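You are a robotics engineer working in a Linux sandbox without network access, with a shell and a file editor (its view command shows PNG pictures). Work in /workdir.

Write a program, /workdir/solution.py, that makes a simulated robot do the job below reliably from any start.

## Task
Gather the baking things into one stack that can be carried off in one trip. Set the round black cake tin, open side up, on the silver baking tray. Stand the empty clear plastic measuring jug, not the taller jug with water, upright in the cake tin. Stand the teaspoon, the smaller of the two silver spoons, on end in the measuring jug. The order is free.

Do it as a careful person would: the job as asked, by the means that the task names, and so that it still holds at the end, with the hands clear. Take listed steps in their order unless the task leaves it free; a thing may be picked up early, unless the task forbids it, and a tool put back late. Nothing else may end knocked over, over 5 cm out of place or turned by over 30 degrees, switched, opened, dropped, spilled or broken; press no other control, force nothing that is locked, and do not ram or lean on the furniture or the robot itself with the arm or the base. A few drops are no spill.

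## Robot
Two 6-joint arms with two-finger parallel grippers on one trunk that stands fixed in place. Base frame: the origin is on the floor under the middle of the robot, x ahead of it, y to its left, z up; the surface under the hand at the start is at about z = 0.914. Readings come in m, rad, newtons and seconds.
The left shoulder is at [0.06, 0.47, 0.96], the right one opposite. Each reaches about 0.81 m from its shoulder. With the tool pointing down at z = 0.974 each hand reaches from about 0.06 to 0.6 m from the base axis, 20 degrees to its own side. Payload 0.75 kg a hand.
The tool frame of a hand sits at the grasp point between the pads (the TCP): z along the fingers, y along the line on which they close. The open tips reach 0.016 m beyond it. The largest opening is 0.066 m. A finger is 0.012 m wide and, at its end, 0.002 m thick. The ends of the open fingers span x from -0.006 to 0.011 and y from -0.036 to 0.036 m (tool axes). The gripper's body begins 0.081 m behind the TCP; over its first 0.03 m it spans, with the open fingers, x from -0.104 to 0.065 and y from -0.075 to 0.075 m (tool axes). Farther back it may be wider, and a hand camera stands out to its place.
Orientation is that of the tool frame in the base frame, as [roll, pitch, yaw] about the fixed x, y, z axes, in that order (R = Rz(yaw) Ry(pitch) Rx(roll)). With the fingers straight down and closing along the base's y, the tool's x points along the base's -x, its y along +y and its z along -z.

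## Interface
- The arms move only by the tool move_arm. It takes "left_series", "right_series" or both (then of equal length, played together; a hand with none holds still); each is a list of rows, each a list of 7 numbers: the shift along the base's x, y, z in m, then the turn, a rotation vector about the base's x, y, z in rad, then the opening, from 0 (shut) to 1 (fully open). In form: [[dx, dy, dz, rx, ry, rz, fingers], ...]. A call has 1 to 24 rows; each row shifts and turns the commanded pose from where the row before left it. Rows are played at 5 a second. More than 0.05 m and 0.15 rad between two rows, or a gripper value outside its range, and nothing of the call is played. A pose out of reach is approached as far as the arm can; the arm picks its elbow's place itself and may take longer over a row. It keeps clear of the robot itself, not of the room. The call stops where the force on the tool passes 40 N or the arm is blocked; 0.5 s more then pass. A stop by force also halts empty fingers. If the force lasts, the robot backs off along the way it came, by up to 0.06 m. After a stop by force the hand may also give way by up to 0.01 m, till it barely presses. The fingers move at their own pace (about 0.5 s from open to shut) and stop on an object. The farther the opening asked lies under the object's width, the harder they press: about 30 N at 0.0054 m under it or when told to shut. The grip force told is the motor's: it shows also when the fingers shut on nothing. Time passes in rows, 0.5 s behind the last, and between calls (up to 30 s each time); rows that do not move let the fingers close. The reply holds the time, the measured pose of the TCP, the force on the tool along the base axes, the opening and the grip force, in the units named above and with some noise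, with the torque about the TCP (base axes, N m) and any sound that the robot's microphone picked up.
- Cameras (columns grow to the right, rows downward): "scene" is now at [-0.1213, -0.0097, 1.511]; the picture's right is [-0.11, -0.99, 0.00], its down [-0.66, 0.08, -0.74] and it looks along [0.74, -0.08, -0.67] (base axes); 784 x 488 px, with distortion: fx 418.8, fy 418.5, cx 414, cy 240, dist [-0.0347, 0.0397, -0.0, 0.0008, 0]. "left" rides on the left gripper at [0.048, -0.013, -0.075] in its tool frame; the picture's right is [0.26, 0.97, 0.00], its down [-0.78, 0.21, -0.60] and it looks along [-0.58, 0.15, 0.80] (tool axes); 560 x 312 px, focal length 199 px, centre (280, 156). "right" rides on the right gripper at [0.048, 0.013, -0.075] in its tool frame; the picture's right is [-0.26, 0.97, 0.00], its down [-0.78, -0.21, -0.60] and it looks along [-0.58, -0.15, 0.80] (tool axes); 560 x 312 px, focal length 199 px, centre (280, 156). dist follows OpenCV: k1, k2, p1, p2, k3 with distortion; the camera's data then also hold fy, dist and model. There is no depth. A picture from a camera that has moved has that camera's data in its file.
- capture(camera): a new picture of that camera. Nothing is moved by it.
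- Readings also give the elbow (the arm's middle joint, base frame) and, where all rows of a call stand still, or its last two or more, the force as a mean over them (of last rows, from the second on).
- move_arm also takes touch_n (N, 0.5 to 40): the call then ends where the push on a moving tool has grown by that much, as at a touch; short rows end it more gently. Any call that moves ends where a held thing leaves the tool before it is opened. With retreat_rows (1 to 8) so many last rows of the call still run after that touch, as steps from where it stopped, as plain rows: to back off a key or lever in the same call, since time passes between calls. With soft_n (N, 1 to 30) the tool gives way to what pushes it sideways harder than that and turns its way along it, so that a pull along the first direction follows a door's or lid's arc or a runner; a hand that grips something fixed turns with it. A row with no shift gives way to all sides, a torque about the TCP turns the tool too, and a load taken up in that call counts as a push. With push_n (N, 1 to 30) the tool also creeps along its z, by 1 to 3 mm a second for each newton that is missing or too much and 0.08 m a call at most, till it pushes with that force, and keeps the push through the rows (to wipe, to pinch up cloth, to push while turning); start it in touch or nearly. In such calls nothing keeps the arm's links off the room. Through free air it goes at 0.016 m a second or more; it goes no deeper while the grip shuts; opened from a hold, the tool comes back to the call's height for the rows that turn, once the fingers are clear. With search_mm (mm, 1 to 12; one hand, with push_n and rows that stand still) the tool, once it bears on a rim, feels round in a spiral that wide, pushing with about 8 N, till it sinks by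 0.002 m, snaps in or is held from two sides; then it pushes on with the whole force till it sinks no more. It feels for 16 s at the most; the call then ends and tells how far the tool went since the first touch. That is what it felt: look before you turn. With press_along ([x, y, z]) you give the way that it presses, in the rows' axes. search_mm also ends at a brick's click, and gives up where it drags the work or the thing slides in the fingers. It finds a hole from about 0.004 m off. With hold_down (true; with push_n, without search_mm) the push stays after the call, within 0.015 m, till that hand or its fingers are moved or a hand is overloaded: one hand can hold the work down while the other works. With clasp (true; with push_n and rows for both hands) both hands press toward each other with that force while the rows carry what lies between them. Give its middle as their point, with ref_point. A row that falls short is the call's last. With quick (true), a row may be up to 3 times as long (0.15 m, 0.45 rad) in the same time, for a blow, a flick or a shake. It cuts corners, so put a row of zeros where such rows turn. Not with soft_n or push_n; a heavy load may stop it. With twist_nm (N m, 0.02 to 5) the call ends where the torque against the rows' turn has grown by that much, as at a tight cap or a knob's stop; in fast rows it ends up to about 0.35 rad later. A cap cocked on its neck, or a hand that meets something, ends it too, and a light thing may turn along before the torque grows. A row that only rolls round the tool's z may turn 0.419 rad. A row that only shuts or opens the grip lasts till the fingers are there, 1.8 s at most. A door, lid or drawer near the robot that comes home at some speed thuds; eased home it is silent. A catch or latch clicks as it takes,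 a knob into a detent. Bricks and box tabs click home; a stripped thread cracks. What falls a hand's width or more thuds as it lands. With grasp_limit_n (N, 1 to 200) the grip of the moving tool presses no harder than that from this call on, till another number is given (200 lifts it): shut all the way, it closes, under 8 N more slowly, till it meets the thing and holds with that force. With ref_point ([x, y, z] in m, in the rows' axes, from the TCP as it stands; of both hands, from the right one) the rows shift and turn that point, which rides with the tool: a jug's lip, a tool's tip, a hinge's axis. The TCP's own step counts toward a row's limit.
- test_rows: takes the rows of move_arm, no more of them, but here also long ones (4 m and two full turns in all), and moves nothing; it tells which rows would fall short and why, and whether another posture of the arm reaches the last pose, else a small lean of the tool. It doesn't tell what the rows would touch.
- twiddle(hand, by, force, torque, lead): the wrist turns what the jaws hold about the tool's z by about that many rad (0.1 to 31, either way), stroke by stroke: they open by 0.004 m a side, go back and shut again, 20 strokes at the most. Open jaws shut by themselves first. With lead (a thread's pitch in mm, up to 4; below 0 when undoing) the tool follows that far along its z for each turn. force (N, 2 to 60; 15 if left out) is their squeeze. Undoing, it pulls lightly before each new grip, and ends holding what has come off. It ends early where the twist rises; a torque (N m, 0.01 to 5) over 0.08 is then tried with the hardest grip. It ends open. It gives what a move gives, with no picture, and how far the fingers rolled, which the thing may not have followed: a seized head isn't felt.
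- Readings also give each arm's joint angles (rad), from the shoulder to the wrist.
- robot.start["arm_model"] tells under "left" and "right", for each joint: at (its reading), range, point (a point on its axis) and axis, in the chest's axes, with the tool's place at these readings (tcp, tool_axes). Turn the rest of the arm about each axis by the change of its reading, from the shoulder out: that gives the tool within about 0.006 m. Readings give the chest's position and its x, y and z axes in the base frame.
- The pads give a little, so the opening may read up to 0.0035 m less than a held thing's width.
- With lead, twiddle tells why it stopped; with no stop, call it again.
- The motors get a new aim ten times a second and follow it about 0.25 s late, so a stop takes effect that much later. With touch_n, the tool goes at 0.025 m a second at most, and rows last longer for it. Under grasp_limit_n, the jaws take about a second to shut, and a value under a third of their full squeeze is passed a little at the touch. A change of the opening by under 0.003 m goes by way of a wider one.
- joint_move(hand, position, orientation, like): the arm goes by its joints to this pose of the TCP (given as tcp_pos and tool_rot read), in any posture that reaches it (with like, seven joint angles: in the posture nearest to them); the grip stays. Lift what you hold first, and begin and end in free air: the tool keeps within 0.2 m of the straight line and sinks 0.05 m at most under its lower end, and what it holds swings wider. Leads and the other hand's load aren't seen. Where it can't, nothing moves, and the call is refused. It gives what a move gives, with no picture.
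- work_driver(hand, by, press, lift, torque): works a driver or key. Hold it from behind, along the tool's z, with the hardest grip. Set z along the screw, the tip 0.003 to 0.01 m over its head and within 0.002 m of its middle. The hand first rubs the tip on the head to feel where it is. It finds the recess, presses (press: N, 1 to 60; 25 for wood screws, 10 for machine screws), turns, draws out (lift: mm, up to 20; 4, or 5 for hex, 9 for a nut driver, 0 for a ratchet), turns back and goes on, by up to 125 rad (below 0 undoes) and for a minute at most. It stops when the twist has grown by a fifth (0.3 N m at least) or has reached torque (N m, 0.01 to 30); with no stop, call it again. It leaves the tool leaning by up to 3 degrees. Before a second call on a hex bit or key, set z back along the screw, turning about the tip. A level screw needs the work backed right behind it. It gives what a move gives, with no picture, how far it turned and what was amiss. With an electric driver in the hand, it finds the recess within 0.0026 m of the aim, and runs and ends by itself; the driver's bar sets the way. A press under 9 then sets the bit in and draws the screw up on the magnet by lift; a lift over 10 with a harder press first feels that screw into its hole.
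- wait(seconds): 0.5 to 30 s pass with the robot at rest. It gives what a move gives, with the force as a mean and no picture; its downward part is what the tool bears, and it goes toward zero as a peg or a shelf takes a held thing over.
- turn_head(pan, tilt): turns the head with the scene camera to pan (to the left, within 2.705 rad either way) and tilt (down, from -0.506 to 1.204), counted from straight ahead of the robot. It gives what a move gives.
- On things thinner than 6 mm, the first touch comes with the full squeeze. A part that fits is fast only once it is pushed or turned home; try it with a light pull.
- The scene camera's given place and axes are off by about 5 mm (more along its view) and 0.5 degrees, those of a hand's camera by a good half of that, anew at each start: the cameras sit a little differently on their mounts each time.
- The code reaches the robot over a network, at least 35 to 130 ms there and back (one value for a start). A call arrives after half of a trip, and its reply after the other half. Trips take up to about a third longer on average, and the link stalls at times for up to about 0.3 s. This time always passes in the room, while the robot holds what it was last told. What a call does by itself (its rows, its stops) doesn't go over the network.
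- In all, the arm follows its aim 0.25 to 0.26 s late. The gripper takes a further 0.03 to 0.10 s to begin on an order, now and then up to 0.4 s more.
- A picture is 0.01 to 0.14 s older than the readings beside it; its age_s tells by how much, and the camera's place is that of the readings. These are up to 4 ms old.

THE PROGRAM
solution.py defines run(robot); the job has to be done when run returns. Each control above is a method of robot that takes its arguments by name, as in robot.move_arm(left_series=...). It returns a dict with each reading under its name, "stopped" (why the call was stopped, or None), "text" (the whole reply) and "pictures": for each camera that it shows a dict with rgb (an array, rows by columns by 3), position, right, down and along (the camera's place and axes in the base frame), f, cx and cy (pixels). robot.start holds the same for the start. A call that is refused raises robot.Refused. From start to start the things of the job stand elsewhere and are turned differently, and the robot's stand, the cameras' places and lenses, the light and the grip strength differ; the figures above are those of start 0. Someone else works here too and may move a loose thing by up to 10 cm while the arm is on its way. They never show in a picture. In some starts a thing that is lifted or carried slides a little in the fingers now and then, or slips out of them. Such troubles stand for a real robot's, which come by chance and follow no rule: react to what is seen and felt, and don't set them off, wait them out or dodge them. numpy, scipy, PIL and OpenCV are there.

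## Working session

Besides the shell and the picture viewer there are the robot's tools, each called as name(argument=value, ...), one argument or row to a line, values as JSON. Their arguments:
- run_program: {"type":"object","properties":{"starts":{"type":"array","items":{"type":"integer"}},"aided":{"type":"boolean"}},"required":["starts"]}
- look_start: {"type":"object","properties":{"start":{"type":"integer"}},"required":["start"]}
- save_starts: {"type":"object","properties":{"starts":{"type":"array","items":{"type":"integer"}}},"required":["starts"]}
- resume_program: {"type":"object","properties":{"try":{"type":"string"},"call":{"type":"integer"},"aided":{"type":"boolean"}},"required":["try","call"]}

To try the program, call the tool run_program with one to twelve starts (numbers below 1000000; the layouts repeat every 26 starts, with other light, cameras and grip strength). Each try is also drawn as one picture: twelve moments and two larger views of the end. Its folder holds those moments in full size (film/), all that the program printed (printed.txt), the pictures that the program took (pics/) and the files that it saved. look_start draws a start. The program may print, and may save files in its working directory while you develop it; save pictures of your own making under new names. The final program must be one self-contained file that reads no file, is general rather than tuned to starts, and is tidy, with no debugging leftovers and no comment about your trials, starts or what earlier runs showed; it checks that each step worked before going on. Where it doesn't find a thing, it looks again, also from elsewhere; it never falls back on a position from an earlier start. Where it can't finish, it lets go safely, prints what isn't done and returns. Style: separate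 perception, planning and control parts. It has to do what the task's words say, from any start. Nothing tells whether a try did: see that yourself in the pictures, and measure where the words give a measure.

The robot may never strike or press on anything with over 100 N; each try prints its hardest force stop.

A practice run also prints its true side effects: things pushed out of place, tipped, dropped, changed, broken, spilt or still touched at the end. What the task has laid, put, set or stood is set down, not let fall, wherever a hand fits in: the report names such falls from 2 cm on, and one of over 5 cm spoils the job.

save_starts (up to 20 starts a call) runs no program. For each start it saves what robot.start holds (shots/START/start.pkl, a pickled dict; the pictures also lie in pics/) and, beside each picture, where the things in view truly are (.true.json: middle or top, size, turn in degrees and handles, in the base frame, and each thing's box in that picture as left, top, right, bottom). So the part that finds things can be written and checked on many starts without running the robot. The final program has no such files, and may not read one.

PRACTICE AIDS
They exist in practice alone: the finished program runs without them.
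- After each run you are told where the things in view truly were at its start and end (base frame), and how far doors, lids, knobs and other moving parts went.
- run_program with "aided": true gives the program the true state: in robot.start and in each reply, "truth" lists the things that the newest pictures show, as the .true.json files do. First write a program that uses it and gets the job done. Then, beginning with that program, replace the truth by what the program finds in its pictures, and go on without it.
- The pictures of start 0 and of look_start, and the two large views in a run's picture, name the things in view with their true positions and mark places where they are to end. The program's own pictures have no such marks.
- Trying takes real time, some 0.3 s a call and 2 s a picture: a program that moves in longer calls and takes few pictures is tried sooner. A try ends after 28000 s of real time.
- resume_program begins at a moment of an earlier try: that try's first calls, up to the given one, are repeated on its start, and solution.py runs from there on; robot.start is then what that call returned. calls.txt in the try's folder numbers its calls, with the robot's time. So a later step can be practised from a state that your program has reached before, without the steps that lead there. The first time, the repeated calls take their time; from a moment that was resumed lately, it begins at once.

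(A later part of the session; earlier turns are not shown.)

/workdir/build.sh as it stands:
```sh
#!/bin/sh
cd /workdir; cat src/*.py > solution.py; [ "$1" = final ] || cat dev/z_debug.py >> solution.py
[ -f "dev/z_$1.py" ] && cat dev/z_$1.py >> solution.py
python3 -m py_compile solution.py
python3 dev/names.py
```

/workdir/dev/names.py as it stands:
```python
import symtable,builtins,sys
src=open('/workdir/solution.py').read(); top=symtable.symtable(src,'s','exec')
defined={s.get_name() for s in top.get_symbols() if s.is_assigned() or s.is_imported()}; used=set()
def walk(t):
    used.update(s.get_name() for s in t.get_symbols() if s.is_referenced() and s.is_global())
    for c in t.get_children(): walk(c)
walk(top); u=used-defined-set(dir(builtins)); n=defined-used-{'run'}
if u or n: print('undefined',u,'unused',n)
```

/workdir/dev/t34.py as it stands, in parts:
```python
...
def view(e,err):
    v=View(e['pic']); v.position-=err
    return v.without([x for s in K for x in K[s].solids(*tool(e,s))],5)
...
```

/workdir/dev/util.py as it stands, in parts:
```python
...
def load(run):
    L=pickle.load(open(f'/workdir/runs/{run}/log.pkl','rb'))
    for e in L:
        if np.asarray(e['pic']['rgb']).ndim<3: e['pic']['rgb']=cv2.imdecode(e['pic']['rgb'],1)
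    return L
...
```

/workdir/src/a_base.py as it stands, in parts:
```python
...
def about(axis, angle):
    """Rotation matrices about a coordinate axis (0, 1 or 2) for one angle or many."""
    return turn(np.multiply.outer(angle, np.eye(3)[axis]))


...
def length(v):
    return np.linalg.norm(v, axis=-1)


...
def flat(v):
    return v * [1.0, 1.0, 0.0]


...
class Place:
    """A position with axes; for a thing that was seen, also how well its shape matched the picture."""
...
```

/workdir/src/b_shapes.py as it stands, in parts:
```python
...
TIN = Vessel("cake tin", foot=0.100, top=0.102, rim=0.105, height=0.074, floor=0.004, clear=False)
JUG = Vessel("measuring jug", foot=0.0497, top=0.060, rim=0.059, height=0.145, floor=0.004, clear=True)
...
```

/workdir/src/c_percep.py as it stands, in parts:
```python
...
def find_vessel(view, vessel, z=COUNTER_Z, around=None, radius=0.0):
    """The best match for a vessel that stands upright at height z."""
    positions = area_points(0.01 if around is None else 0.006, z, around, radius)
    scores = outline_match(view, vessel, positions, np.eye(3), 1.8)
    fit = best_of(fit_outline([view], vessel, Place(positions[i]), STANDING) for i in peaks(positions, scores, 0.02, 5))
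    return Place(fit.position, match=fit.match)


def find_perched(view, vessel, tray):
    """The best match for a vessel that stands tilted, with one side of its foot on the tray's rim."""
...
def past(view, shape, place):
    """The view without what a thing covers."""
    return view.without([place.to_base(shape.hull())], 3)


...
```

run_program(
  starts=[310,311,312,313,314,315,316,317,318,319,320,321],
  aided=true,
)

```text
start 310: the program ran to its end; ended at 98 s after 55 calls; force stops 0; side effects: measuring jug was dropped, not set down; picture: runs/048_start310/film.png
truly, at the start (base frame, m): cake tin middle [0.427, -0.395, 0.951], turned 144.0 degrees; baking tray middle [0.5, -0.05, 0.923], turned 0.0 degrees; measuring jug middle [0.624, 0.283, 0.986], turned 102.0 degrees; teaspoon middle [0.32, 0.3, 0.921], turned 72.0 degrees; measuring jug top [0.627, 0.269, 0.918], turned 102.0 degrees
truly, at the end (base frame, m): cake tin middle [0.431, -0.041, 0.955], turned 135.0 degrees; baking tray middle [0.5, -0.049, 0.923], turned 0.0 degrees; measuring jug middle [0.45, -0.002, 0.994], turned 49.0 degrees; teaspoon middle [0.32, 0.3, 0.921], turned 72.0 degrees; measuring jug top [0.44, -0.013, 0.926], turned 49.0 degrees; dinner plate middle [0.48, 0.595, 0.933], turned -73.0 degrees; dinner plate middle [0.48, 0.595, 0.926], turned -90.0 degrees
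Looking again: forced out 9.
Looking again: forced out 14.
The stack is complete.

start 311: the program ran to its end; ended at 278 s after 132 calls; force stops 0; side effects: measuring jug tipped; measuring jug was dropped, not set down; picture: runs/048_start311/film.png
truly, at the start (base frame, m): cake tin middle [0.642, -0.285, 0.951], turned 86.0 degrees; baking tray middle [0.492, -0.007, 0.923], turned 4.0 degrees; measuring jug middle [0.655, 0.305, 0.986], turned -124.0 degrees; teaspoon middle [0.402, 0.315, 0.921], turned -162.0 degrees; measuring jug top [0.663, 0.317, 0.918], turned -124.0 degrees
truly, at the end (base frame, m): cake tin middle [0.428, -0.012, 0.955], turned 86.0 degrees; baking tray middle [0.492, -0.007, 0.923], turned 4.0 degrees; measuring jug middle [0.693, 0.144, 0.965], turned -126.0 degrees; teaspoon middle [0.402, 0.315, 0.921], turned -162.0 degrees; measuring jug top [0.647, 0.197, 0.964], turned -126.0 degrees; dinner plate middle [0.53, 0.645, 0.933], turned -73.0 degrees; dinner plate middle [0.53, 0.645, 0.926], turned -90.0 degrees
Looking again: forced out 10.
Looking again: forced out 6.
Looking again: the measuring jug could not be found.
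Looking again: the measuring jug could not be found.
Looking again: the measuring jug could not be found.
Looking again: the measuring jug could not be found.
Not done: the measuring jug in the cake tin, the teaspoon in the measuring jug.

start 312: the program ran to its end; ended at 274 s after 131 calls; force stops 0; side effects: measuring jug tipped; measuring jug was dropped, not set down; picture: runs/048_start312/film.png
truly, at the start (base frame, m): cake tin middle [0.423, -0.349, 0.951], turned 146.0 degrees; baking tray middle [0.45, 0.0, 0.923], turned 0.0 degrees; measuring jug middle [0.586, 0.253, 0.986], turned 174.0 degrees; teaspoon middle [0.304, 0.337, 0.921], turned -96.0 degrees; measuring jug top [0.601, 0.252, 0.918], turned 174.0 degrees
truly, at the end (base frame, m): cake tin middle [0.438, 0.001, 0.955], turned 138.0 degrees; baking tray middle [0.45, 0.0, 0.923], turned 0.0 degrees; measuring jug middle [0.691, 0.11, 0.965], turned -132.0 degrees; teaspoon middle [0.304, 0.337, 0.921], turned -96.0 degrees; measuring jug top [0.651, 0.167, 0.964], turned -132.0 degrees; dinner plate middle [0.43, 0.645, 0.933], turned -73.0 degrees; dinner plate middle [0.43, 0.645, 0.926], turned -90.0 degrees
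Looking again: forced out 12.
Looking again: forced out 6.
Looking again: the measuring jug could not be found.
Looking again: the measuring jug could not be found.
Looking again: the measuring jug could not be found.
Looking again: the measuring jug could not be found.
Not done: the measuring jug in the cake tin, the teaspoon in the measuring jug.

start 313: the program ran to its end; ended at 299 s after 145 calls; force stops 0; side effects: measuring jug tipped; measuring jug was dropped, not set down; picture: runs/048_start313/film.png
truly, at the start (base frame, m): cake tin middle [0.547, -0.231, 0.951], turned 123.0 degrees; baking tray middle [0.496, 0.077, 0.923], turned -179.0 degrees; measuring jug middle [0.481, 0.349, 0.986], turned -24.0 degrees; teaspoon middle [0.292, 0.365, 0.921], turned 28.0 degrees; measuring jug top [0.468, 0.355, 0.918], turned -24.0 degrees
truly, at the end (base frame, m): cake tin middle [0.476, 0.082, 0.955], turned 121.0 degrees; baking tray middle [0.496, 0.077, 0.923], turned -179.0 degrees; measuring jug middle [0.655, 0.612, 0.964], turned 89.0 degrees; teaspoon middle [0.292, 0.365, 0.921], turned 28.0 degrees; measuring jug top [0.587, 0.598, 0.964], turned 89.0 degrees; dinner plate middle [0.43, 0.745, 0.933], turned -73.0 degrees; dinner plate middle [0.43, 0.745, 0.926], turned -90.0 degrees
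Looking again: forced out 8.
Looking again: the cake tin is not in the fingers.
Looking again: forced out 6.
Looking again: the measuring jug could not be found.
Looking again: the measuring jug could not be found.
Looking again: the measuring jug could not be found.
Looking again: the measuring jug could not be found.
Not done: the measuring jug in the cake tin, the teaspoon in the measuring jug.

start 314: the program ran to its end; ended at 227 s after 102 calls; force stops 0; side effects: measuring jug tipped; measuring jug was dropped, not set down; picture: runs/048_start314/film.png
truly, at the start (base frame, m): cake tin middle [0.413, -0.307, 0.951], turned -86.0 degrees; baking tray middle [0.477, 0.056, 0.923], turned 5.0 degrees; measuring jug middle [0.556, 0.367, 0.986], turned -75.0 degrees; teaspoon middle [0.377, 0.424, 0.921], turned 143.0 degrees; measuring jug top [0.552, 0.381, 0.918], turned -75.0 degrees
truly, at the end (base frame, m): cake tin middle [0.441, 0.053, 0.955], turned -116.0 degrees; baking tray middle [0.477, 0.056, 0.923], turned 5.0 degrees; measuring jug middle [0.632, 0.261, 0.965], turned -57.0 degrees; teaspoon middle [0.377, 0.424, 0.921], turned 143.0 degrees; measuring jug top [0.566, 0.237, 0.964], turned -57.0 degrees; dinner plate middle [0.43, 0.745, 0.933], turned -73.0 degrees; dinner plate middle [0.43, 0.745, 0.926], turned -90.0 degrees
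Looking again: forced out 12.
Looking again: forced out 10.
Looking again: no arm can take the measuring jug to its place.
Looking again: no arm can take the measuring jug to its place.
Looking again: no arm can take the measuring jug to its place.
Looking again: no arm can take the measuring jug to its place.
Looking again: no arm can take the measuring jug to its place.
Looking again: no arm can take the measuring jug to its place.
Looking again: no arm can take the measuring jug to its place.
Looking again: the measuring jug could not be found.
Looking again: no arm can take the measuring jug to its place.
Looking again: no arm can take the measuring jug to its place.
Looking again: no arm can take the measuring jug to its place.
Looking again: no arm can take the measuring jug to its place.
Looking again: no arm can take the measuring jug to its place.
Not done: the measuring jug in the cake tin, the teaspoon in the measuring jug.

start 315: the program ran to its end; ended at 274 s after 128 calls; force stops 0; side effects: measuring jug tipped; measuring jug was dropped, not set down; picture: runs/048_start315/film.png
truly, at the start (base frame, m): cake tin middle [0.5, -0.34, 0.951], turned 12.0 degrees; baking tray middle [0.5, 0.05, 0.923], turned 0.0 degrees; measuring jug middle [0.628, 0.311, 0.986], turned -132.0 degrees; teaspoon middle [0.462, 0.371, 0.921], turned 121.0 degrees; measuring jug top [0.638, 0.322, 0.918], turned -132.0 degrees
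truly, at the end (base frame, m): cake tin middle [0.466, 0.052, 0.955], turned -11.0 degrees; baking tray middle [0.5, 0.051, 0.923], turned 0.0 degrees; measuring jug middle [0.471, 0.042, 0.998], turned 174.0 degrees; teaspoon middle [0.462, 0.371, 0.921], turned 121.0 degrees; measuring jug top [0.515, 0.092, 0.976], turned 174.0 degrees; dinner plate middle [0.48, 0.695, 0.933], turned -73.0 degrees; dinner plate middle [0.48, 0.695, 0.926], turned -90.0 degrees
Looking again: forced out 8.
Looking again: forced out 12.
Looking again: the measuring jug could not be found.
Looking again: the measuring jug could not be found.
Looking again: the measuring jug could not be found.
Looking again: the measuring jug could not be found.
Not done: the measuring jug in the cake tin, the teaspoon in the measuring jug.

start 316: the program ran to its end; ended at 280 s after 129 calls; force stops 0; side effects: measuring jug tipped; measuring jug was dropped, not set down; picture: runs/048_start316/film.png
truly, at the start (base frame, m): cake tin middle [0.437, -0.299, 0.951], turned -148.0 degrees; baking tray middle [0.479, 0.065, 0.923], turned 177.0 degrees; measuring jug middle [0.652, 0.338, 0.986], turned 18.0 degrees; teaspoon middle [0.366, 0.328, 0.921], turned -44.0 degrees; measuring jug top [0.638, 0.333, 0.918], turned 18.0 degrees
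truly, at the end (base frame, m): cake tin middle [0.44, 0.068, 0.955], turned -165.0 degrees; baking tray middle [0.479, 0.065, 0.923], turned 177.0 degrees; measuring jug middle [0.568, 0.32, 0.962], turned -9.0 degrees; teaspoon middle [0.366, 0.328, 0.921], turned -44.0 degrees; measuring jug top [0.542, 0.255, 0.964], turned -9.0 degrees; dinner plate middle [0.43, 0.695, 0.933], turned -73.0 degrees; dinner plate middle [0.43, 0.695, 0.926], turned -90.0 degrees
Looking again: forced out 11.
Looking again: forced out 10.
Looking again: the measuring jug could not be found.
Looking again: the measuring jug could not be found.
Looking again: the measuring jug could not be found.
Looking again: the measuring jug could not be found.
Not done: the measuring jug in the cake tin, the teaspoon in the measuring jug.

start 317: the program ran to its end; ended at 277 s after 132 calls; force stops 0; side effects: measuring jug tipped; measuring jug was dropped, not set down; picture: runs/048_start317/film.png
truly, at the start (base frame, m): cake tin middle [0.548, -0.268, 0.951], turned 118.0 degrees; baking tray middle [0.515, 0.06, 0.923], turned -176.0 degrees; measuring jug middle [0.593, 0.427, 0.986], turned -12.0 degrees; teaspoon middle [0.33, 0.366, 0.921], turned 108.0 degrees; measuring jug top [0.579, 0.43, 0.918], turned -12.0 degrees
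truly, at the end (base frame, m): cake tin middle [0.487, 0.06, 0.955], turned 104.0 degrees; baking tray middle [0.515, 0.06, 0.923], turned -176.0 degrees; measuring jug middle [0.617, 0.277, 0.965], turned -32.0 degrees; teaspoon middle [0.33, 0.366, 0.921], turned 108.0 degrees; measuring jug top [0.567, 0.227, 0.964], turned -32.0 degrees; dinner plate middle [0.48, 0.695, 0.933], turned -73.0 degrees; dinner plate middle [0.48, 0.695, 0.926], turned -90.0 degrees
Looking again: forced out 11.
Looking again: forced out 12.
Looking again: the measuring jug could not be found.
Looking again: the measuring jug could not be found.
Looking again: the measuring jug could not be found.
Looking again: the measuring jug could not be found.
Not done: the measuring jug in the cake tin, the teaspoon in the measuring jug.

start 318: the program ran to its end; ended at 145 s after 85 calls; force stops 0; side effects: cake tin was dropped, not set down; picture: runs/048_start318/film.png
truly, at the start (base frame, m): cake tin middle [0.533, -0.281, 0.951], turned 159.0 degrees; baking tray middle [0.5, 0.05, 0.923], turned 0.0 degrees; measuring jug middle [0.602, 0.267, 0.986], turned -179.0 degrees; teaspoon middle [0.338, 0.225, 0.921], turned -3.0 degrees; measuring jug top [0.617, 0.267, 0.918], turned -179.0 degrees
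truly, at the end (base frame, m): cake tin middle [0.492, 0.046, 0.955], turned 156.0 degrees; baking tray middle [0.5, 0.05, 0.923], turned 0.0 degrees; measuring jug middle [0.502, 0.053, 0.994], turned -144.0 degrees; teaspoon middle [0.338, 0.225, 0.921], turned -3.0 degrees; measuring jug top [0.514, 0.061, 0.926], turned -144.0 degrees; dinner plate middle [0.48, 0.695, 0.933], turned -73.0 degrees; dinner plate middle [0.48, 0.695, 0.926], turned -90.0 degrees
Looking again: forced out 13.
Looking again: forced out 7.
The stack is complete.

start 319: the program ran to its end; ended at 270 s after 129 calls; force stops 0; side effects: measuring jug tipped; measuring jug was dropped, not set down; picture: runs/048_start319/film.png
truly, at the start (base frame, m): cake tin middle [0.485, -0.319, 0.951], turned 15.0 degrees; baking tray middle [0.504, 0.018, 0.923], turned -3.0 degrees; measuring jug middle [0.604, 0.311, 0.986], turned -77.0 degrees; teaspoon middle [0.328, 0.325, 0.921], turned 178.0 degrees; measuring jug top [0.601, 0.325, 0.918], turned -77.0 degrees
truly, at the end (base frame, m): cake tin middle [0.44, 0.022, 0.955], turned -3.0 degrees; baking tray middle [0.504, 0.018, 0.923], turned -3.0 degrees; measuring jug middle [0.638, 0.192, 0.965], turned -105.0 degrees; teaspoon middle [0.328, 0.325, 0.921], turned 178.0 degrees; measuring jug top [0.576, 0.225, 0.964], turned -105.0 degrees; dinner plate middle [0.43, 0.695, 0.933], turned -73.0 degrees; dinner plate middle [0.43, 0.695, 0.926], turned -90.0 degrees
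Looking again: forced out 8.
Looking again: forced out 7.
Looking again: the measuring jug could not be found.
Looking again: the measuring jug could not be found.
Looking again: the measuring jug could not be found.
Looking again: the measuring jug could not be found.
Not done: the measuring jug in the cake tin, the teaspoon in the measuring jug.

start 320: the program ran to its end; ended at 344 s after 165 calls; force stops 0; side effects: measuring jug tipped; measuring jug was dropped, not set down; picture: runs/048_start320/film.png
truly, at the start (base frame, m): cake tin middle [0.56, -0.288, 0.951], turned -17.0 degrees; baking tray middle [0.55, 0.05, 0.923], turned 0.0 degrees; measuring jug middle [0.626, 0.387, 0.986], turned -155.0 degrees; teaspoon middle [0.395, 0.311, 0.921], turned -63.0 degrees; measuring jug top [0.639, 0.393, 0.918], turned -155.0 degrees
truly, at the end (base frame, m): cake tin middle [0.487, 0.056, 0.955], turned -31.0 degrees; baking tray middle [0.55, 0.05, 0.923], turned 0.0 degrees; measuring jug middle [0.496, 0.048, 0.998], turned -170.0 degrees; teaspoon middle [0.395, 0.311, 0.921], turned -63.0 degrees; measuring jug top [0.525, 0.107, 0.975], turned -170.0 degrees; dinner plate middle [0.53, 0.695, 0.933], turned -73.0 degrees; dinner plate middle [0.53, 0.695, 0.926], turned -90.0 degrees
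Looking again: the cake tin slid in the fingers.
Looking again: forced out 12.
Looking again: the measuring jug could not be found.
Looking again: the measuring jug could not be found.
Looking again: the measuring jug could not be found.
Looking again: the measuring jug was not gripped.
Looking again: the measuring jug could not be found.
Not done: the measuring jug in the cake tin, the teaspoon in the measuring jug.

start 321: the program ran to its end; ended at 277 s after 129 calls; force stops 0; side effects: measuring jug tipped; measuring jug was dropped, not set down; picture: runs/048_start321/film.png
truly, at the start (base frame, m): cake tin middle [0.507, -0.325, 0.951], turned -72.0 degrees; baking tray middle [0.5, 0.05, 0.923], turned 0.0 degrees; measuring jug middle [0.544, 0.345, 0.986], turned -143.0 degrees; teaspoon middle [0.36, 0.363, 0.921], turned 57.0 degrees; measuring jug top [0.556, 0.354, 0.918], turned -143.0 degrees
truly, at the end (base frame, m): cake tin middle [0.455, 0.054, 0.955], turned -97.0 degrees; baking tray middle [0.5, 0.05, 0.923], turned 0.0 degrees; measuring jug middle [0.509, 0.326, 0.962], turned 144.0 degrees; teaspoon middle [0.36, 0.363, 0.921], turned 57.0 degrees; measuring jug top [0.481, 0.262, 0.964], turned 144.0 degrees; dinner plate middle [0.48, 0.695, 0.933], turned -73.0 degrees; dinner plate middle [0.48, 0.695, 0.926], turned -90.0 degrees
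Looking again: forced out 8.
Looking again: forced out 11.
Looking again: the measuring jug could not be found.
Looking again: the measuring jug could not be found.
Looking again: the measuring jug could not be found.
Looking again: the measuring jug could not be found.
Not done: the measuring jug in the cake tin, the teaspoon in the measuring jug.
```

```bash
cd /workdir && ./build.sh final; for d in runs/048_*; do echo $d $(grep -A3 'FORCED' $d/out.txt | grep -o 'FORCED DROP.*\|\(jug\|tin\)\[[^]]*\]' | sed 's/FORCED DROP [a-z]* [a-z]*/|/' | paste -sd' '); done | cut -c1-230
```

```text
runs/048_start310 | 9 14 tin[439,-208,966 y146 t9 f906] tin[438,-212,966 y146 t9 f906] | 14 14 jug[450,-2,994 y49 t0 f922]
runs/048_start311 | 10 15 tin[535,-133,969 y86 t0 f932] | 6 15 jug[694,146,965 y-126 t86 f880] jug[693,144,965 y-126 t86 f877]
runs/048_start312 | 12 14 tin[441,-77,965 y137 t6 f913] | 6 13 jug[689,108,965 y-131 t86 f880] jug[691,110,965 y-132 t86 f885]
runs/048_start313 | 8 13 tin[513,-97,964 y125 t8 f907] | 6 12 jug[640,462,989 y-163 t81 f888] jug[655,612,964 y89 t86 f874]
runs/048_start314 | 12 14 tin[443,-11,964 y-96 t5 f916] | 10 13 tin[441,53,955 y-116 t0 f918] jug[609,263,982 y-51 t79 f891] jug[632,261,965 y-57 t86 f885]
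runs/048_start315 | 8 15 tin[487,-184,951 y10 t0 f914] | 12 13 tin[465,52,956 y-11 t0 f918] jug[470,37,1007 y179 t69 f883] tin[466,52,955 y-11 t0 f918] jug[471,42,998 y174 t62 f872]
runs/048_start316 | 11 14 tin[444,-33,966 y-159 t7 f913] | 10 15 tin[440,68,955 y-165 t0 f918] jug[567,319,963 y-10 t87 f867] jug[568,320,962 y-9 t86 f865]
runs/048_start317 | 11 13 tin[506,-4,964 y113 t5 f915] | 12 15 jug[617,276,965 y-32 t87 f881] jug[617,277,965 y-32 t86 f885]
runs/048_start318 | 13 14 tin[480,10,963 y158 t4 f915] | 7 13 jug[576,233,996 y-176 t15 f906] jug[581,231,996 y-176 t13 f910]
runs/048_start319 | 8 14 tin[481,-182,962 y9 t7 f911] tin[481,-182,962 y10 t7 f911] | 7 13 jug[651,187,971 y-104 t81 f881] jug[638,192,965 y-105 t86 f885]
runs/048_start320 | 12 14 tin[487,56,955 y-31 t0 f918] jug[496,47,998 y-169 t62 f872]
runs/048_start321 | 8 15 tin[495,-166,961 y-73 t6 f910] | 11 13 tin[455,54,955 y-97 t0 f918] jug[566,247,998 y147 t90 f893] jug[509,326,962 y144 t86 f865]
```

```bash
cd /workdir && grep -h '= find_jug' runs/048_start314/out.txt runs/048_start320/out.txt | awk '{print $3,$5,$6}' | sort -t m -k2 -r | head -14 | paste -sd' '; cat > dev/t38.py <<'E'
"""false perched matches in overviews"""
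from dev.t33 import *
def one(d):
    o=[]
    if not os.path.exists(d+'/log.pkl'): return o
    L=load(d[5:])
    for i,e in enumerate(L):
        if 'survey' in e.get('tag','') and e['cam']=='scene':
            v=view(e,0); T=e['truth']; tin=find_vessel(v,TIN,T['tin'][0][2]-.037,T['tin'][0],.02)
            j=find_perched(past(v,TIN,tin),JUG,Place(T['tray'][0]-[0,0,.009],about(2,np.radians(T['tray'][1]))))
            o.append((round(float(j.match),2),d[5:],i,bool(T['jug'][0][2]>.99),round(length(flat(j.position-T['jug'][0]))*1e3),round(np.degrees(j.tilt))))
    return o
if __name__=='__main__':
    R=sorted(sum(Pool(os.cpu_count()).map(one,sorted(glob.glob('runs/03[123]*')+glob.glob('runs/04[12]*')),1),[]))[::-1]; print(len(R))
    print('far',[r for r in R if r[4]>40 or r[3]][:8]); print('on the jug',[r for r in R if r[4]<=40 and not r[3]][:8])
E
time OMP_NUM_THREADS=1 python3 -m dev.t38
```

```text
<547,379,914 t0 m0.75> <546,378,914 t0 m0.75> <545,377,914 t0 m0.75> <645,395,914 t0 m0.72> <641,393,914 t0 m0.72> <639,392,914 t0 m0.72> <836,671,914 t0 m0.47> <836,672,914 t0 m0.46> <835,672,914 t0 m0.46> <835,672,914 t0 m0.46> <836,672,914 t0 m0.45> <836,672,914 t0 m0.45> <836,671,914 t0 m0.45> <835,671,914 t0 m0.45>
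276
far [(0.54, '033_start274', 17, True, 191, 13), (0.53, '042_start300', 8, False, 544, 10), (0.53, '041_start296', 22, True, 166, 9), (0.53, '041_start296', 8, False, 427, 9), (0.53, '033_start274', 24, True, 191, 13), (0.53, '033_start274', 8, False, 553, 13), (0.52, '042_start306', 16, False, 320, 12), (0.52, '042_start300', 27, True, 174, 10)]
on the jug [(0.84, '032_start266', 0, False, 11, 1), (0.79, '041_start290', 11, False, 30, 4), (0.75, '042_start309', 8, False, 15, 2), (0.75, '042_start309', 0, False, 15, 2)]
real	3m30.436s
user	6m17.958s
sys	0m32.822s
```

```bash
cd /workdir && ./build.sh final && awk 'length>120' solution.py; grep -c -i 'truth\|pickle\|forced\|urandom' solution.py; cp solution.py old/solution_final_c.py; cp -r src old/src_049; wc -l solution.py
```

```text
0
1727 solution.py
```

run_program(
  starts=[52000,52001,52002,52003,52004,52005,52006,52007,52008,52009,52010,52011],
  aided=false,
)

```text
start 52000: the program ran to its end; ended at 211 s after 119 calls; force stops 0; side effects: none; picture: runs/049_start52000/film.png
truly, at the start (base frame, m): cake tin middle [0.423, -0.349, 0.951], turned 146.0 degrees; baking tray middle [0.45, 0.0, 0.923], turned 0.0 degrees; measuring jug middle [0.586, 0.253, 0.986], turned 174.0 degrees; teaspoon middle [0.304, 0.337, 0.921], turned -96.0 degrees; measuring jug top [0.601, 0.252, 0.918], turned 174.0 degrees; dinner plate middle [0.43, 0.645, 0.933], turned -73.0 degrees; dinner plate middle [0.43, 0.645, 0.926], turned -90.0 degrees; fork middle [0.62, 0.65, 0.925], turned -87.0 degrees
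truly, at the end (base frame, m): cake tin middle [0.438, 0.001, 0.955], turned 132.0 degrees; baking tray middle [0.45, 0.0, 0.923], turned 0.0 degrees; measuring jug middle [0.45, 0.004, 0.994], turned -165.0 degrees; teaspoon middle [0.478, -0.009, 0.989], turned 126.0 degrees; measuring jug top [0.464, 0.008, 0.926], turned -165.0 degrees; dinner plate middle [0.43, 0.645, 0.933], turned -73.0 degrees; dinner plate middle [0.43, 0.645, 0.926], turned -90.0 degrees
Looking again: the cake tin slid in the fingers.
Looking again: the cake tin slid in the fingers.
The stack is complete.

start 52001: the program ran to its end; ended at 149 s after 85 calls; force stops 0; side effects: none; picture: runs/049_start52001/film.png
truly, at the start (base frame, m): cake tin middle [0.547, -0.231, 0.951], turned 123.0 degrees; baking tray middle [0.496, 0.077, 0.923], turned -179.0 degrees; measuring jug middle [0.481, 0.349, 0.986], turned -24.0 degrees; teaspoon middle [0.292, 0.365, 0.921], turned 28.0 degrees; measuring jug top [0.468, 0.355, 0.918], turned -24.0 degrees
truly, at the end (base frame, m): cake tin middle [0.463, 0.081, 0.955], turned 123.0 degrees; baking tray middle [0.496, 0.077, 0.923], turned -179.0 degrees; measuring jug middle [0.455, 0.086, 0.994], turned -23.0 degrees; teaspoon middle [0.463, 0.071, 0.992], turned 136.0 degrees; measuring jug top [0.442, 0.091, 0.926], turned -23.0 degrees; dinner plate middle [0.43, 0.745, 0.933], turned -73.0 degrees; dinner plate middle [0.43, 0.745, 0.926], turned -90.0 degrees
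The stack is complete.

start 52002: the program ran to its end; ended at 164 s after 95 calls; force stops 0; side effects: none; picture: runs/049_start52002/film.png
truly, at the start (base frame, m): cake tin middle [0.413, -0.307, 0.951], turned -86.0 degrees; baking tray middle [0.477, 0.056, 0.923], turned 5.0 degrees; measuring jug middle [0.556, 0.367, 0.986], turned -75.0 degrees; teaspoon middle [0.377, 0.424, 0.921], turned 143.0 degrees; measuring jug top [0.552, 0.381, 0.918], turned -75.0 degrees
truly, at the end (base frame, m): cake tin middle [0.444, 0.056, 0.955], turned -85.0 degrees; baking tray middle [0.477, 0.056, 0.923], turned 5.0 degrees; measuring jug middle [0.448, 0.065, 0.994], turned -93.0 degrees; teaspoon middle [0.475, 0.059, 0.993], turned 111.0 degrees; measuring jug top [0.449, 0.08, 0.926], turned -93.0 degrees; dinner plate middle [0.43, 0.745, 0.933], turned -73.0 degrees; dinner plate middle [0.43, 0.745, 0.926], turned -90.0 degrees
Looking again: the measuring jug was not gripped.
The stack is complete.

start 52003: the program ran to its end; ended at 140 s after 79 calls; force stops 0; side effects: none; picture: runs/049_start52003/film.png
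truly, at the start (base frame, m): cake tin middle [0.5, -0.34, 0.951], turned 12.0 degrees; baking tray middle [0.5, 0.05, 0.923], turned 0.0 degrees; measuring jug middle [0.628, 0.311, 0.986], turned -132.0 degrees; teaspoon middle [0.462, 0.371, 0.921], turned 121.0 degrees; measuring jug top [0.638, 0.322, 0.918], turned -132.0 degrees
truly, at the end (base frame, m): cake tin middle [0.471, 0.054, 0.955], turned 10.0 degrees; baking tray middle [0.5, 0.05, 0.923], turned 0.0 degrees; measuring jug middle [0.48, 0.057, 0.994], turned -148.0 degrees; teaspoon middle [0.507, 0.043, 0.991], turned 150.0 degrees; dinner plate middle [0.48, 0.695, 0.933], turned -73.0 degrees; dinner plate middle [0.48, 0.695, 0.926], turned -90.0 degrees
The stack is complete.

start 52004: the program ran to its end; ended at 151 s after 84 calls; force stops 0; side effects: none; picture: runs/049_start52004/film.png
truly, at the start (base frame, m): cake tin middle [0.437, -0.299, 0.951], turned -148.0 degrees; baking tray middle [0.479, 0.065, 0.923], turned 177.0 degrees; measuring jug middle [0.652, 0.338, 0.986], turned 18.0 degrees; teaspoon middle [0.366, 0.328, 0.921], turned -44.0 degrees; measuring jug top [0.638, 0.333, 0.918], turned 18.0 degrees
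truly, at the end (base frame, m): cake tin middle [0.432, 0.068, 0.955], turned -162.0 degrees; baking tray middle [0.479, 0.065, 0.923], turned 177.0 degrees; measuring jug middle [0.43, 0.068, 0.994], turned 22.0 degrees; teaspoon middle [0.436, 0.05, 0.989], turned 123.0 degrees; dinner plate middle [0.43, 0.695, 0.933], turned -73.0 degrees; dinner plate middle [0.43, 0.695, 0.926], turned -90.0 degrees
The stack is complete.

start 52005: the program ran to its end; ended at 151 s after 86 calls; force stops 0; side effects: none; picture: runs/049_start52005/film.png
truly, at the start (base frame, m): cake tin middle [0.548, -0.268, 0.951], turned 118.0 degrees; baking tray middle [0.515, 0.06, 0.923], turned -176.0 degrees; measuring jug middle [0.593, 0.427, 0.986], turned -12.0 degrees; teaspoon middle [0.33, 0.366, 0.921], turned 108.0 degrees; measuring jug top [0.579, 0.43, 0.918], turned -12.0 degrees
truly, at the end (base frame, m): cake tin middle [0.464, 0.058, 0.955], turned 107.0 degrees; baking tray middle [0.515, 0.06, 0.923], turned -175.0 degrees; measuring jug middle [0.45, 0.047, 0.994], turned -43.0 degrees; teaspoon middle [0.452, 0.043, 0.987], turned -177.0 degrees; measuring jug top [0.439, 0.057, 0.926], turned -43.0 degrees; dinner plate middle [0.48, 0.695, 0.933], turned -73.0 degrees; dinner plate middle [0.48, 0.695, 0.926], turned -90.0 degrees
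The stack is complete.

start 52006: the program ran to its end; ended at 149 s after 81 calls; force stops 0; side effects: none; picture: runs/049_start52006/film.png
truly, at the start (base frame, m): cake tin middle [0.533, -0.281, 0.951], turned 159.0 degrees; baking tray middle [0.5, 0.05, 0.923], turned 0.0 degrees; measuring jug middle [0.602, 0.267, 0.986], turned -179.0 degrees; teaspoon middle [0.338, 0.225, 0.921], turned -3.0 degrees; measuring jug top [0.617, 0.267, 0.918], turned -179.0 degrees
truly, at the end (base frame, m): cake tin middle [0.468, 0.052, 0.955], turned 148.0 degrees; baking tray middle [0.5, 0.05, 0.923], turned 0.0 degrees; measuring jug middle [0.478, 0.055, 0.994], turned -168.0 degrees; teaspoon middle [0.514, 0.037, 0.992], turned 133.0 degrees; dinner plate middle [0.48, 0.695, 0.933], turned -73.0 degrees; dinner plate middle [0.48, 0.695, 0.926], turned -90.0 degrees
The stack is complete.

start 52007: the program ran to its end; ended at 146 s after 81 calls; force stops 0; side effects: none; picture: runs/049_start52007/film.png
truly, at the start (base frame, m): cake tin middle [0.485, -0.319, 0.951], turned 15.0 degrees; baking tray middle [0.504, 0.018, 0.923], turned -3.0 degrees; measuring jug middle [0.604, 0.311, 0.986], turned -77.0 degrees; teaspoon middle [0.328, 0.325, 0.921], turned 178.0 degrees; measuring jug top [0.601, 0.325, 0.918], turned -77.0 degrees
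truly, at the end (base frame, m): cake tin middle [0.443, 0.023, 0.955], turned 12.0 degrees; baking tray middle [0.504, 0.018, 0.923], turned -3.0 degrees; measuring jug middle [0.444, 0.029, 0.994], turned -96.0 degrees; teaspoon middle [0.464, 0.024, 0.991], turned 140.0 degrees; measuring jug top [0.445, 0.043, 0.926], turned -96.0 degrees; dinner plate middle [0.43, 0.695, 0.933], turned -73.0 degrees; dinner plate middle [0.43, 0.695, 0.926], turned -90.0 degrees
The stack is complete.

start 52008: the program ran to its end; ended at 176 s after 99 calls; force stops 0; side effects: none; picture: runs/049_start52008/film.png
truly, at the start (base frame, m): cake tin middle [0.56, -0.288, 0.951], turned -17.0 degrees; baking tray middle [0.55, 0.05, 0.923], turned 0.0 degrees; measuring jug middle [0.626, 0.387, 0.986], turned -155.0 degrees; teaspoon middle [0.395, 0.311, 0.921], turned -63.0 degrees; measuring jug top [0.639, 0.393, 0.918], turned -155.0 degrees
truly, at the end (base frame, m): cake tin middle [0.486, 0.056, 0.955], turned -27.0 degrees; baking tray middle [0.55, 0.05, 0.923], turned 0.0 degrees; measuring jug middle [0.496, 0.061, 0.994], turned -141.0 degrees; teaspoon middle [0.526, 0.055, 0.99], turned 134.0 degrees; measuring jug top [0.507, 0.07, 0.926], turned -141.0 degrees; dinner plate middle [0.53, 0.695, 0.933], turned -73.0 degrees; dinner plate middle [0.53, 0.695, 0.926], turned -90.0 degrees
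Looking again: the cake tin slid in the fingers.
Looking again: stopped in row 2 (right hand): the held thing left the tool; the commanded pose is now the measured one.
The stack is complete.

start 52009: the program ran to its end; ended at 160 s after 84 calls; force stops 0; side effects: none; picture: runs/049_start52009/film.png
truly, at the start (base frame, m): cake tin middle [0.507, -0.325, 0.951], turned -72.0 degrees; baking tray middle [0.5, 0.05, 0.923], turned 0.0 degrees; measuring jug middle [0.544, 0.345, 0.986], turned -143.0 degrees; teaspoon middle [0.36, 0.363, 0.921], turned 57.0 degrees
truly, at the end (base frame, m): cake tin middle [0.457, 0.051, 0.955], turned -74.0 degrees; baking tray middle [0.5, 0.05, 0.923], turned 0.0 degrees; measuring jug middle [0.468, 0.055, 0.994], turned -152.0 degrees; teaspoon middle [0.494, 0.045, 0.989], turned 140.0 degrees; measuring jug top [0.481, 0.062, 0.926], turned -152.0 degrees; dinner plate middle [0.48, 0.695, 0.933], turned -73.0 degrees; dinner plate middle [0.48, 0.695, 0.926], turned -90.0 degrees
Looking again: the cake tin has been moved.
The stack is complete.

start 52010: the program ran to its end; ended at 140 s after 80 calls; force stops 0; side effects: none; picture: runs/049_start52010/film.png
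truly, at the start (base frame, m): cake tin middle [0.346, -0.209, 0.951], turned -151.0 degrees; baking tray middle [0.41, 0.097, 0.923], turned 1.0 degrees; measuring jug middle [0.528, 0.331, 0.986], turned 180.0 degrees; teaspoon middle [0.348, 0.384, 0.921], turned -160.0 degrees; measuring jug top [0.543, 0.331, 0.918], turned 180.0 degrees
truly, at the end (base frame, m): cake tin middle [0.38, 0.101, 0.955], turned -161.0 degrees; baking tray middle [0.41, 0.097, 0.923], turned 1.0 degrees; measuring jug middle [0.392, 0.104, 0.994], turned -170.0 degrees; teaspoon middle [0.425, 0.089, 0.991], turned 164.0 degrees; measuring jug top [0.407, 0.107, 0.926], turned -170.0 degrees; dinner plate middle [0.43, 0.745, 0.933], turned -73.0 degrees; dinner plate middle [0.43, 0.745, 0.926], turned -90.0 degrees
The stack is complete.

start 52011: the program ran to its end; ended at 161 s after 88 calls; force stops 0; side effects: none; picture: runs/049_start52011/film.png
truly, at the start (base frame, m): cake tin middle [0.575, -0.274, 0.951], turned 60.0 degrees; baking tray middle [0.5, 0.05, 0.923], turned 0.0 degrees; measuring jug middle [0.509, 0.365, 0.986], turned -146.0 degrees; teaspoon middle [0.314, 0.281, 0.921], turned -112.0 degrees; measuring jug top [0.521, 0.373, 0.918], turned -146.0 degrees
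truly, at the end (base frame, m): cake tin middle [0.464, 0.051, 0.955], turned 48.0 degrees; baking tray middle [0.5, 0.05, 0.923], turned 0.0 degrees; measuring jug middle [0.473, 0.055, 0.994], turned -144.0 degrees; teaspoon middle [0.5, 0.045, 0.99], turned 146.0 degrees; dinner plate middle [0.48, 0.695, 0.933], turned -73.0 degrees; dinner plate middle [0.48, 0.695, 0.926], turned -90.0 degrees
Looking again: the measuring jug was not gripped.
The stack is complete.
```

run_program(
  starts=[52012,52013,52014,52015,52016,52017,52018,52019,52020,52021,52022,52023],
  aided=false,
)

```text
start 52012: the program ran to its end; ended at 158 s after 88 calls; force stops 0; side effects: none; picture: runs/050_start52012/film.png
truly, at the start (base frame, m): cake tin middle [0.511, -0.199, 0.951], turned 167.0 degrees; baking tray middle [0.485, 0.089, 0.923], turned 0.0 degrees; measuring jug middle [0.493, 0.441, 0.986], turned -174.0 degrees; teaspoon middle [0.332, 0.351, 0.921], turned 105.0 degrees; measuring jug top [0.508, 0.443, 0.918], turned -174.0 degrees
truly, at the end (base frame, m): cake tin middle [0.452, 0.093, 0.955], turned 155.0 degrees; baking tray middle [0.485, 0.089, 0.923], turned 0.0 degrees; measuring jug middle [0.465, 0.094, 0.994], turned -166.0 degrees; teaspoon middle [0.487, 0.064, 0.994], turned 120.0 degrees; dinner plate middle [0.43, 0.745, 0.933], turned -73.0 degrees; dinner plate middle [0.43, 0.745, 0.926], turned -90.0 degrees
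The stack is complete.

start 52013: the program ran to its end; ended at 152 s after 85 calls; force stops 0; side effects: none; picture: runs/050_start52013/film.png
truly, at the start (base frame, m): cake tin middle [0.51, -0.339, 0.951], turned 115.0 degrees; baking tray middle [0.488, -0.008, 0.923], turned -167.0 degrees; measuring jug middle [0.58, 0.318, 0.986], turned 104.0 degrees; teaspoon middle [0.353, 0.252, 0.921], turned -149.0 degrees
truly, at the end (base frame, m): cake tin middle [0.433, -0.018, 0.955], turned 117.0 degrees; baking tray middle [0.488, -0.008, 0.923], turned -167.0 degrees; measuring jug middle [0.423, -0.017, 0.994], turned 37.0 degrees; teaspoon middle [0.427, -0.043, 0.99], turned 130.0 degrees; dinner plate middle [0.43, 0.645, 0.933], turned -73.0 degrees; dinner plate middle [0.43, 0.645, 0.926], turned -90.0 degrees
The stack is complete.

start 52014: the program ran to its end; ended at 152 s after 86 calls; force stops 0; side effects: none; picture: runs/050_start52014/film.png
truly, at the start (base frame, m): cake tin middle [0.453, -0.311, 0.951], turned 36.0 degrees; baking tray middle [0.462, 0.03, 0.923], turned -9.0 degrees; measuring jug middle [0.676, 0.347, 0.986], turned 124.0 degrees; teaspoon middle [0.393, 0.343, 0.921], turned 22.0 degrees; measuring jug top [0.684, 0.335, 0.918], turned 124.0 degrees
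truly, at the end (base frame, m): cake tin middle [0.458, 0.031, 0.955], turned 41.0 degrees; baking tray middle [0.462, 0.03, 0.923], turned -9.0 degrees; measuring jug middle [0.455, 0.026, 0.994], turned 74.0 degrees; teaspoon middle [0.463, -0.007, 0.989], turned 122.0 degrees; dinner plate middle [0.48, 0.695, 0.933], turned -73.0 degrees; dinner plate middle [0.48, 0.695, 0.926], turned -90.0 degrees
The stack is complete.

start 52015: the program ran to its end; ended at 148 s after 81 calls; force stops 0; side effects: none; picture: runs/050_start52015/film.png
truly, at the start (base frame, m): cake tin middle [0.437, -0.297, 0.951], turned 98.0 degrees; baking tray middle [0.427, 0.006, 0.923], turned -178.0 degrees; measuring jug middle [0.639, 0.305, 0.986], turned -164.0 degrees; teaspoon middle [0.333, 0.329, 0.921], turned 30.0 degrees; measuring jug top [0.653, 0.309, 0.918], turned -164.0 degrees
truly, at the end (base frame, m): cake tin middle [0.424, 0.007, 0.955], turned 88.0 degrees; baking tray middle [0.427, 0.006, 0.923], turned -178.0 degrees; measuring jug middle [0.436, 0.011, 0.994], turned -142.0 degrees; teaspoon middle [0.466, 0.003, 0.991], turned 144.0 degrees; measuring jug top [0.448, 0.02, 0.926], turned -142.0 degrees; dinner plate middle [0.48, 0.645, 0.933], turned -73.0 degrees; dinner plate middle [0.48, 0.645, 0.926], turned -90.0 degrees
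The stack is complete.

start 52016: the program ran to its end; ended at 147 s after 79 calls; force stops 0; side effects: none; picture: runs/050_start52016/film.png
truly, at the start (base frame, m): cake tin middle [0.435, -0.271, 0.951], turned 48.0 degrees; baking tray middle [0.5, 0.05, 0.923], turned 0.0 degrees; measuring jug middle [0.525, 0.382, 0.986], turned -106.0 degrees; teaspoon middle [0.331, 0.327, 0.921], turned -58.0 degrees; measuring jug top [0.529, 0.396, 0.918], turned -106.0 degrees
truly, at the end (base frame, m): cake tin middle [0.466, 0.052, 0.955], turned 37.0 degrees; baking tray middle [0.5, 0.05, 0.923], turned 0.0 degrees; measuring jug middle [0.469, 0.059, 0.994], turned -107.0 degrees; teaspoon middle [0.49, 0.055, 0.991], turned 134.0 degrees; measuring jug top [0.473, 0.073, 0.926], turned -107.0 degrees; dinner plate middle [0.48, 0.695, 0.933], turned -73.0 degrees; dinner plate middle [0.48, 0.695, 0.926], turned -90.0 degrees
The stack is complete.

start 52017: the program ran to its end; ended at 178 s after 99 calls; force stops 0; side effects: none; picture: runs/050_start52017/film.png
truly, at the start (base frame, m): cake tin middle [0.443, -0.305, 0.951], turned 104.0 degrees; baking tray middle [0.5, 0.05, 0.923], turned 0.0 degrees; measuring jug middle [0.601, 0.385, 0.986], turned 34.0 degrees; teaspoon middle [0.358, 0.302, 0.921], turned 128.0 degrees; measuring jug top [0.589, 0.377, 0.918], turned 34.0 degrees
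truly, at the end (base frame, m): cake tin middle [0.452, 0.053, 0.955], turned 90.0 degrees; baking tray middle [0.5, 0.05, 0.923], turned 0.0 degrees; measuring jug middle [0.45, 0.051, 0.994], turned 17.0 degrees; teaspoon middle [0.454, 0.021, 0.993], turned 106.0 degrees; measuring jug top [0.436, 0.047, 0.926], turned 17.0 degrees; dinner plate middle [0.48, 0.695, 0.933], turned -73.0 degrees; dinner plate middle [0.48, 0.695, 0.926], turned -90.0 degrees
Looking again: the cake tin slid in the fingers.
The stack is complete.

start 52018: the program ran to its end; ended at 164 s after 87 calls; force stops 0; side effects: none; picture: runs/050_start52018/film.png
truly, at the start (base frame, m): cake tin middle [0.542, -0.323, 0.951], turned 105.0 degrees; baking tray middle [0.45, 0.0, 0.923], turned 0.0 degrees; measuring jug middle [0.53, 0.316, 0.986], turned 55.0 degrees; teaspoon middle [0.312, 0.207, 0.921], turned -43.0 degrees; measuring jug top [0.522, 0.304, 0.918], turned 55.0 degrees
truly, at the end (base frame, m): cake tin middle [0.433, 0.002, 0.955], turned 102.0 degrees; baking tray middle [0.45, 0.0, 0.923], turned 0.0 degrees; measuring jug middle [0.433, -0.003, 0.994], turned 10.0 degrees; teaspoon middle [0.433, -0.036, 0.994], turned 120.0 degrees; dinner plate middle [0.43, 0.645, 0.933], turned -73.0 degrees; dinner plate middle [0.43, 0.645, 0.926], turned -90.0 degrees
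Looking again: the cake tin has been moved.
The stack is complete.

start 52019: the program ran to its end; ended at 148 s after 80 calls; force stops 0; side effects: none; picture: runs/050_start52019/film.png
truly, at the start (base frame, m): cake tin middle [0.563, -0.308, 0.951], turned 130.0 degrees; baking tray middle [0.5, 0.05, 0.923], turned 0.0 degrees; measuring jug middle [0.529, 0.289, 0.986], turned 180.0 degrees; teaspoon middle [0.316, 0.36, 0.921], turned 79.0 degrees; measuring jug top [0.544, 0.289, 0.918], turned 180.0 degrees
truly, at the end (base frame, m): cake tin middle [0.461, 0.05, 0.955], turned 129.0 degrees; baking tray middle [0.5, 0.05, 0.923], turned 0.0 degrees; measuring jug middle [0.47, 0.054, 0.994], turned -159.0 degrees; teaspoon middle [0.505, 0.053, 0.989], turned 145.0 degrees; measuring jug top [0.484, 0.06, 0.926], turned -159.0 degrees; dinner plate middle [0.48, 0.695, 0.933], turned -73.0 degrees; dinner plate middle [0.48, 0.695, 0.926], turned -90.0 degrees
The stack is complete.

start 52020: the program ran to its end; ended at 175 s after 93 calls; force stops 1, the hardest at 40 N; side effects: none; picture: runs/050_start52020/film.png
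truly, at the start (base frame, m): cake tin middle [0.457, -0.341, 0.951], turned 64.0 degrees; baking tray middle [0.449, -0.025, 0.923], turned -173.0 degrees; measuring jug middle [0.617, 0.261, 0.986], turned 130.0 degrees; teaspoon middle [0.341, 0.321, 0.921], turned -4.0 degrees; measuring jug top [0.626, 0.25, 0.918], turned 130.0 degrees
truly, at the end (base frame, m): cake tin middle [0.412, -0.028, 0.955], turned 56.0 degrees; baking tray middle [0.449, -0.025, 0.923], turned -173.0 degrees; measuring jug middle [0.404, -0.03, 0.994], turned 59.0 degrees; teaspoon middle [0.404, -0.07, 0.992], turned 105.0 degrees; measuring jug top [0.396, -0.043, 0.926], turned 59.0 degrees; dinner plate middle [0.43, 0.645, 0.933], turned -73.0 degrees; dinner plate middle [0.43, 0.645, 0.926], turned -90.0 degrees
Looking again: the measuring jug has been moved.
The stack is complete.

start 52021: the program ran to its end; ended at 255 s after 124 calls; force stops 0; side effects: none; picture: runs/050_start52021/film.png
truly, at the start (base frame, m): cake tin middle [0.505, -0.39, 0.951], turned 176.0 degrees; baking tray middle [0.5, -0.05, 0.923], turned 0.0 degrees; measuring jug middle [0.644, 0.255, 0.986], turned 167.0 degrees; teaspoon middle [0.436, 0.178, 0.921], turned 49.0 degrees; measuring jug top [0.658, 0.252, 0.918], turned 167.0 degrees; dinner plate middle [0.48, 0.595, 0.933], turned -73.0 degrees; dinner plate middle [0.48, 0.595, 0.926], turned -90.0 degrees
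truly, at the end (base frame, m): cake tin middle [0.434, -0.04, 0.955], turned 165.0 degrees; baking tray middle [0.5, -0.05, 0.923], turned 0.0 degrees; measuring jug middle [0.446, -0.042, 0.994], turned 178.0 degrees; teaspoon middle [0.476, -0.069, 0.992], turned 168.0 degrees; measuring jug top [0.46, -0.043, 0.926], turned 178.0 degrees; dinner plate middle [0.48, 0.595, 0.933], turned -73.0 degrees; dinner plate middle [0.48, 0.595, 0.926], turned -90.0 degrees
Looking again: stopped in row 2 (left hand): the held thing left the tool; the commanded pose is now the measured one.
Looking again: the teaspoon is not in the fingers.
The stack is complete.

start 52022: the program ran to its end; ended at 155 s after 87 calls; force stops 0; side effects: none; picture: runs/050_start52022/film.png
truly, at the start (base frame, m): cake tin middle [0.586, -0.373, 0.951], turned -12.0 degrees; baking tray middle [0.534, -0.072, 0.923], turned 176.0 degrees; measuring jug middle [0.698, 0.314, 0.986], turned -136.0 degrees; teaspoon middle [0.422, 0.361, 0.921], turned -168.0 degrees; measuring jug top [0.709, 0.324, 0.918], turned -136.0 degrees
truly, at the end (base frame, m): cake tin middle [0.471, -0.059, 0.955], turned -11.0 degrees; baking tray middle [0.534, -0.072, 0.923], turned 176.0 degrees; measuring jug middle [0.465, -0.04, 0.994], turned -125.0 degrees; teaspoon middle [0.489, -0.052, 0.992], turned 119.0 degrees; dinner plate middle [0.53, 0.645, 0.933], turned -73.0 degrees; dinner plate middle [0.53, 0.645, 0.926], turned -90.0 degrees
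The stack is complete.

start 52023: the program ran to its end; ended at 160 s after 87 calls; force stops 0; side effects: none; picture: runs/050_start52023/film.png
truly, at the start (base frame, m): cake tin middle [0.412, -0.306, 0.951], turned 154.0 degrees; baking tray middle [0.45, 0.0, 0.923], turned 0.0 degrees; measuring jug middle [0.62, 0.221, 0.986], turned 178.0 degrees; teaspoon middle [0.367, 0.373, 0.921], turned -152.0 degrees; measuring jug top [0.635, 0.22, 0.918], turned 178.0 degrees
truly, at the end (base frame, m): cake tin middle [0.438, 0.001, 0.955], turned 147.0 degrees; baking tray middle [0.45, 0.0, 0.923], turned 0.0 degrees; measuring jug middle [0.449, -0.003, 0.994], turned 178.0 degrees; teaspoon middle [0.476, -0.024, 0.99], turned 132.0 degrees; measuring jug top [0.463, -0.003, 0.926], turned 178.0 degrees; dinner plate middle [0.43, 0.645, 0.933], turned -73.0 degrees; dinner plate middle [0.43, 0.645, 0.926], turned -90.0 degrees
Looking again: the cake tin has been moved.
The stack is complete.
```

run_program(
  starts=[52024,52025],
  aided=false,
)

```text
start 52024: the program ran to its end; ended at 160 s after 88 calls; force stops 0; side effects: none; picture: runs/051_start52024/film.png
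truly, at the start (base frame, m): cake tin middle [0.427, -0.395, 0.951], turned 144.0 degrees; baking tray middle [0.5, -0.05, 0.923], turned 0.0 degrees; measuring jug middle [0.624, 0.283, 0.986], turned 102.0 degrees; teaspoon middle [0.32, 0.3, 0.921], turned 72.0 degrees; measuring jug top [0.627, 0.269, 0.918], turned 102.0 degrees
truly, at the end (base frame, m): cake tin middle [0.436, -0.041, 0.955], turned 147.0 degrees; baking tray middle [0.5, -0.05, 0.923], turned 0.0 degrees; measuring jug middle [0.42, -0.029, 0.994], turned 39.0 degrees; teaspoon middle [0.422, -0.055, 0.989], turned 138.0 degrees; dinner plate middle [0.48, 0.595, 0.933], turned -73.0 degrees; dinner plate middle [0.48, 0.595, 0.926], turned -90.0 degrees
Looking again: the cake tin has been moved.
The stack is complete.

start 52025: the program ran to its end; ended at 162 s after 92 calls; force stops 0; side effects: none; picture: runs/051_start52025/film.png
truly, at the start (base frame, m): cake tin middle [0.642, -0.285, 0.951], turned 86.0 degrees; baking tray middle [0.492, -0.007, 0.923], turned 4.0 degrees; measuring jug middle [0.655, 0.305, 0.986], turned -124.0 degrees; teaspoon middle [0.402, 0.315, 0.921], turned -162.0 degrees; measuring jug top [0.663, 0.317, 0.918], turned -124.0 degrees
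truly, at the end (base frame, m): cake tin middle [0.433, -0.008, 0.955], turned 87.0 degrees; baking tray middle [0.492, -0.007, 0.923], turned 4.0 degrees; measuring jug middle [0.437, 0.001, 0.994], turned -143.0 degrees; teaspoon middle [0.474, -0.007, 0.992], turned 128.0 degrees; measuring jug top [0.449, 0.009, 0.926], turned -143.0 degrees; dinner plate middle [0.53, 0.645, 0.933], turned -73.0 degrees; dinner plate middle [0.53, 0.645, 0.926], turned -90.0 degrees
Looking again: the measuring jug has been moved.
The stack is complete.
```

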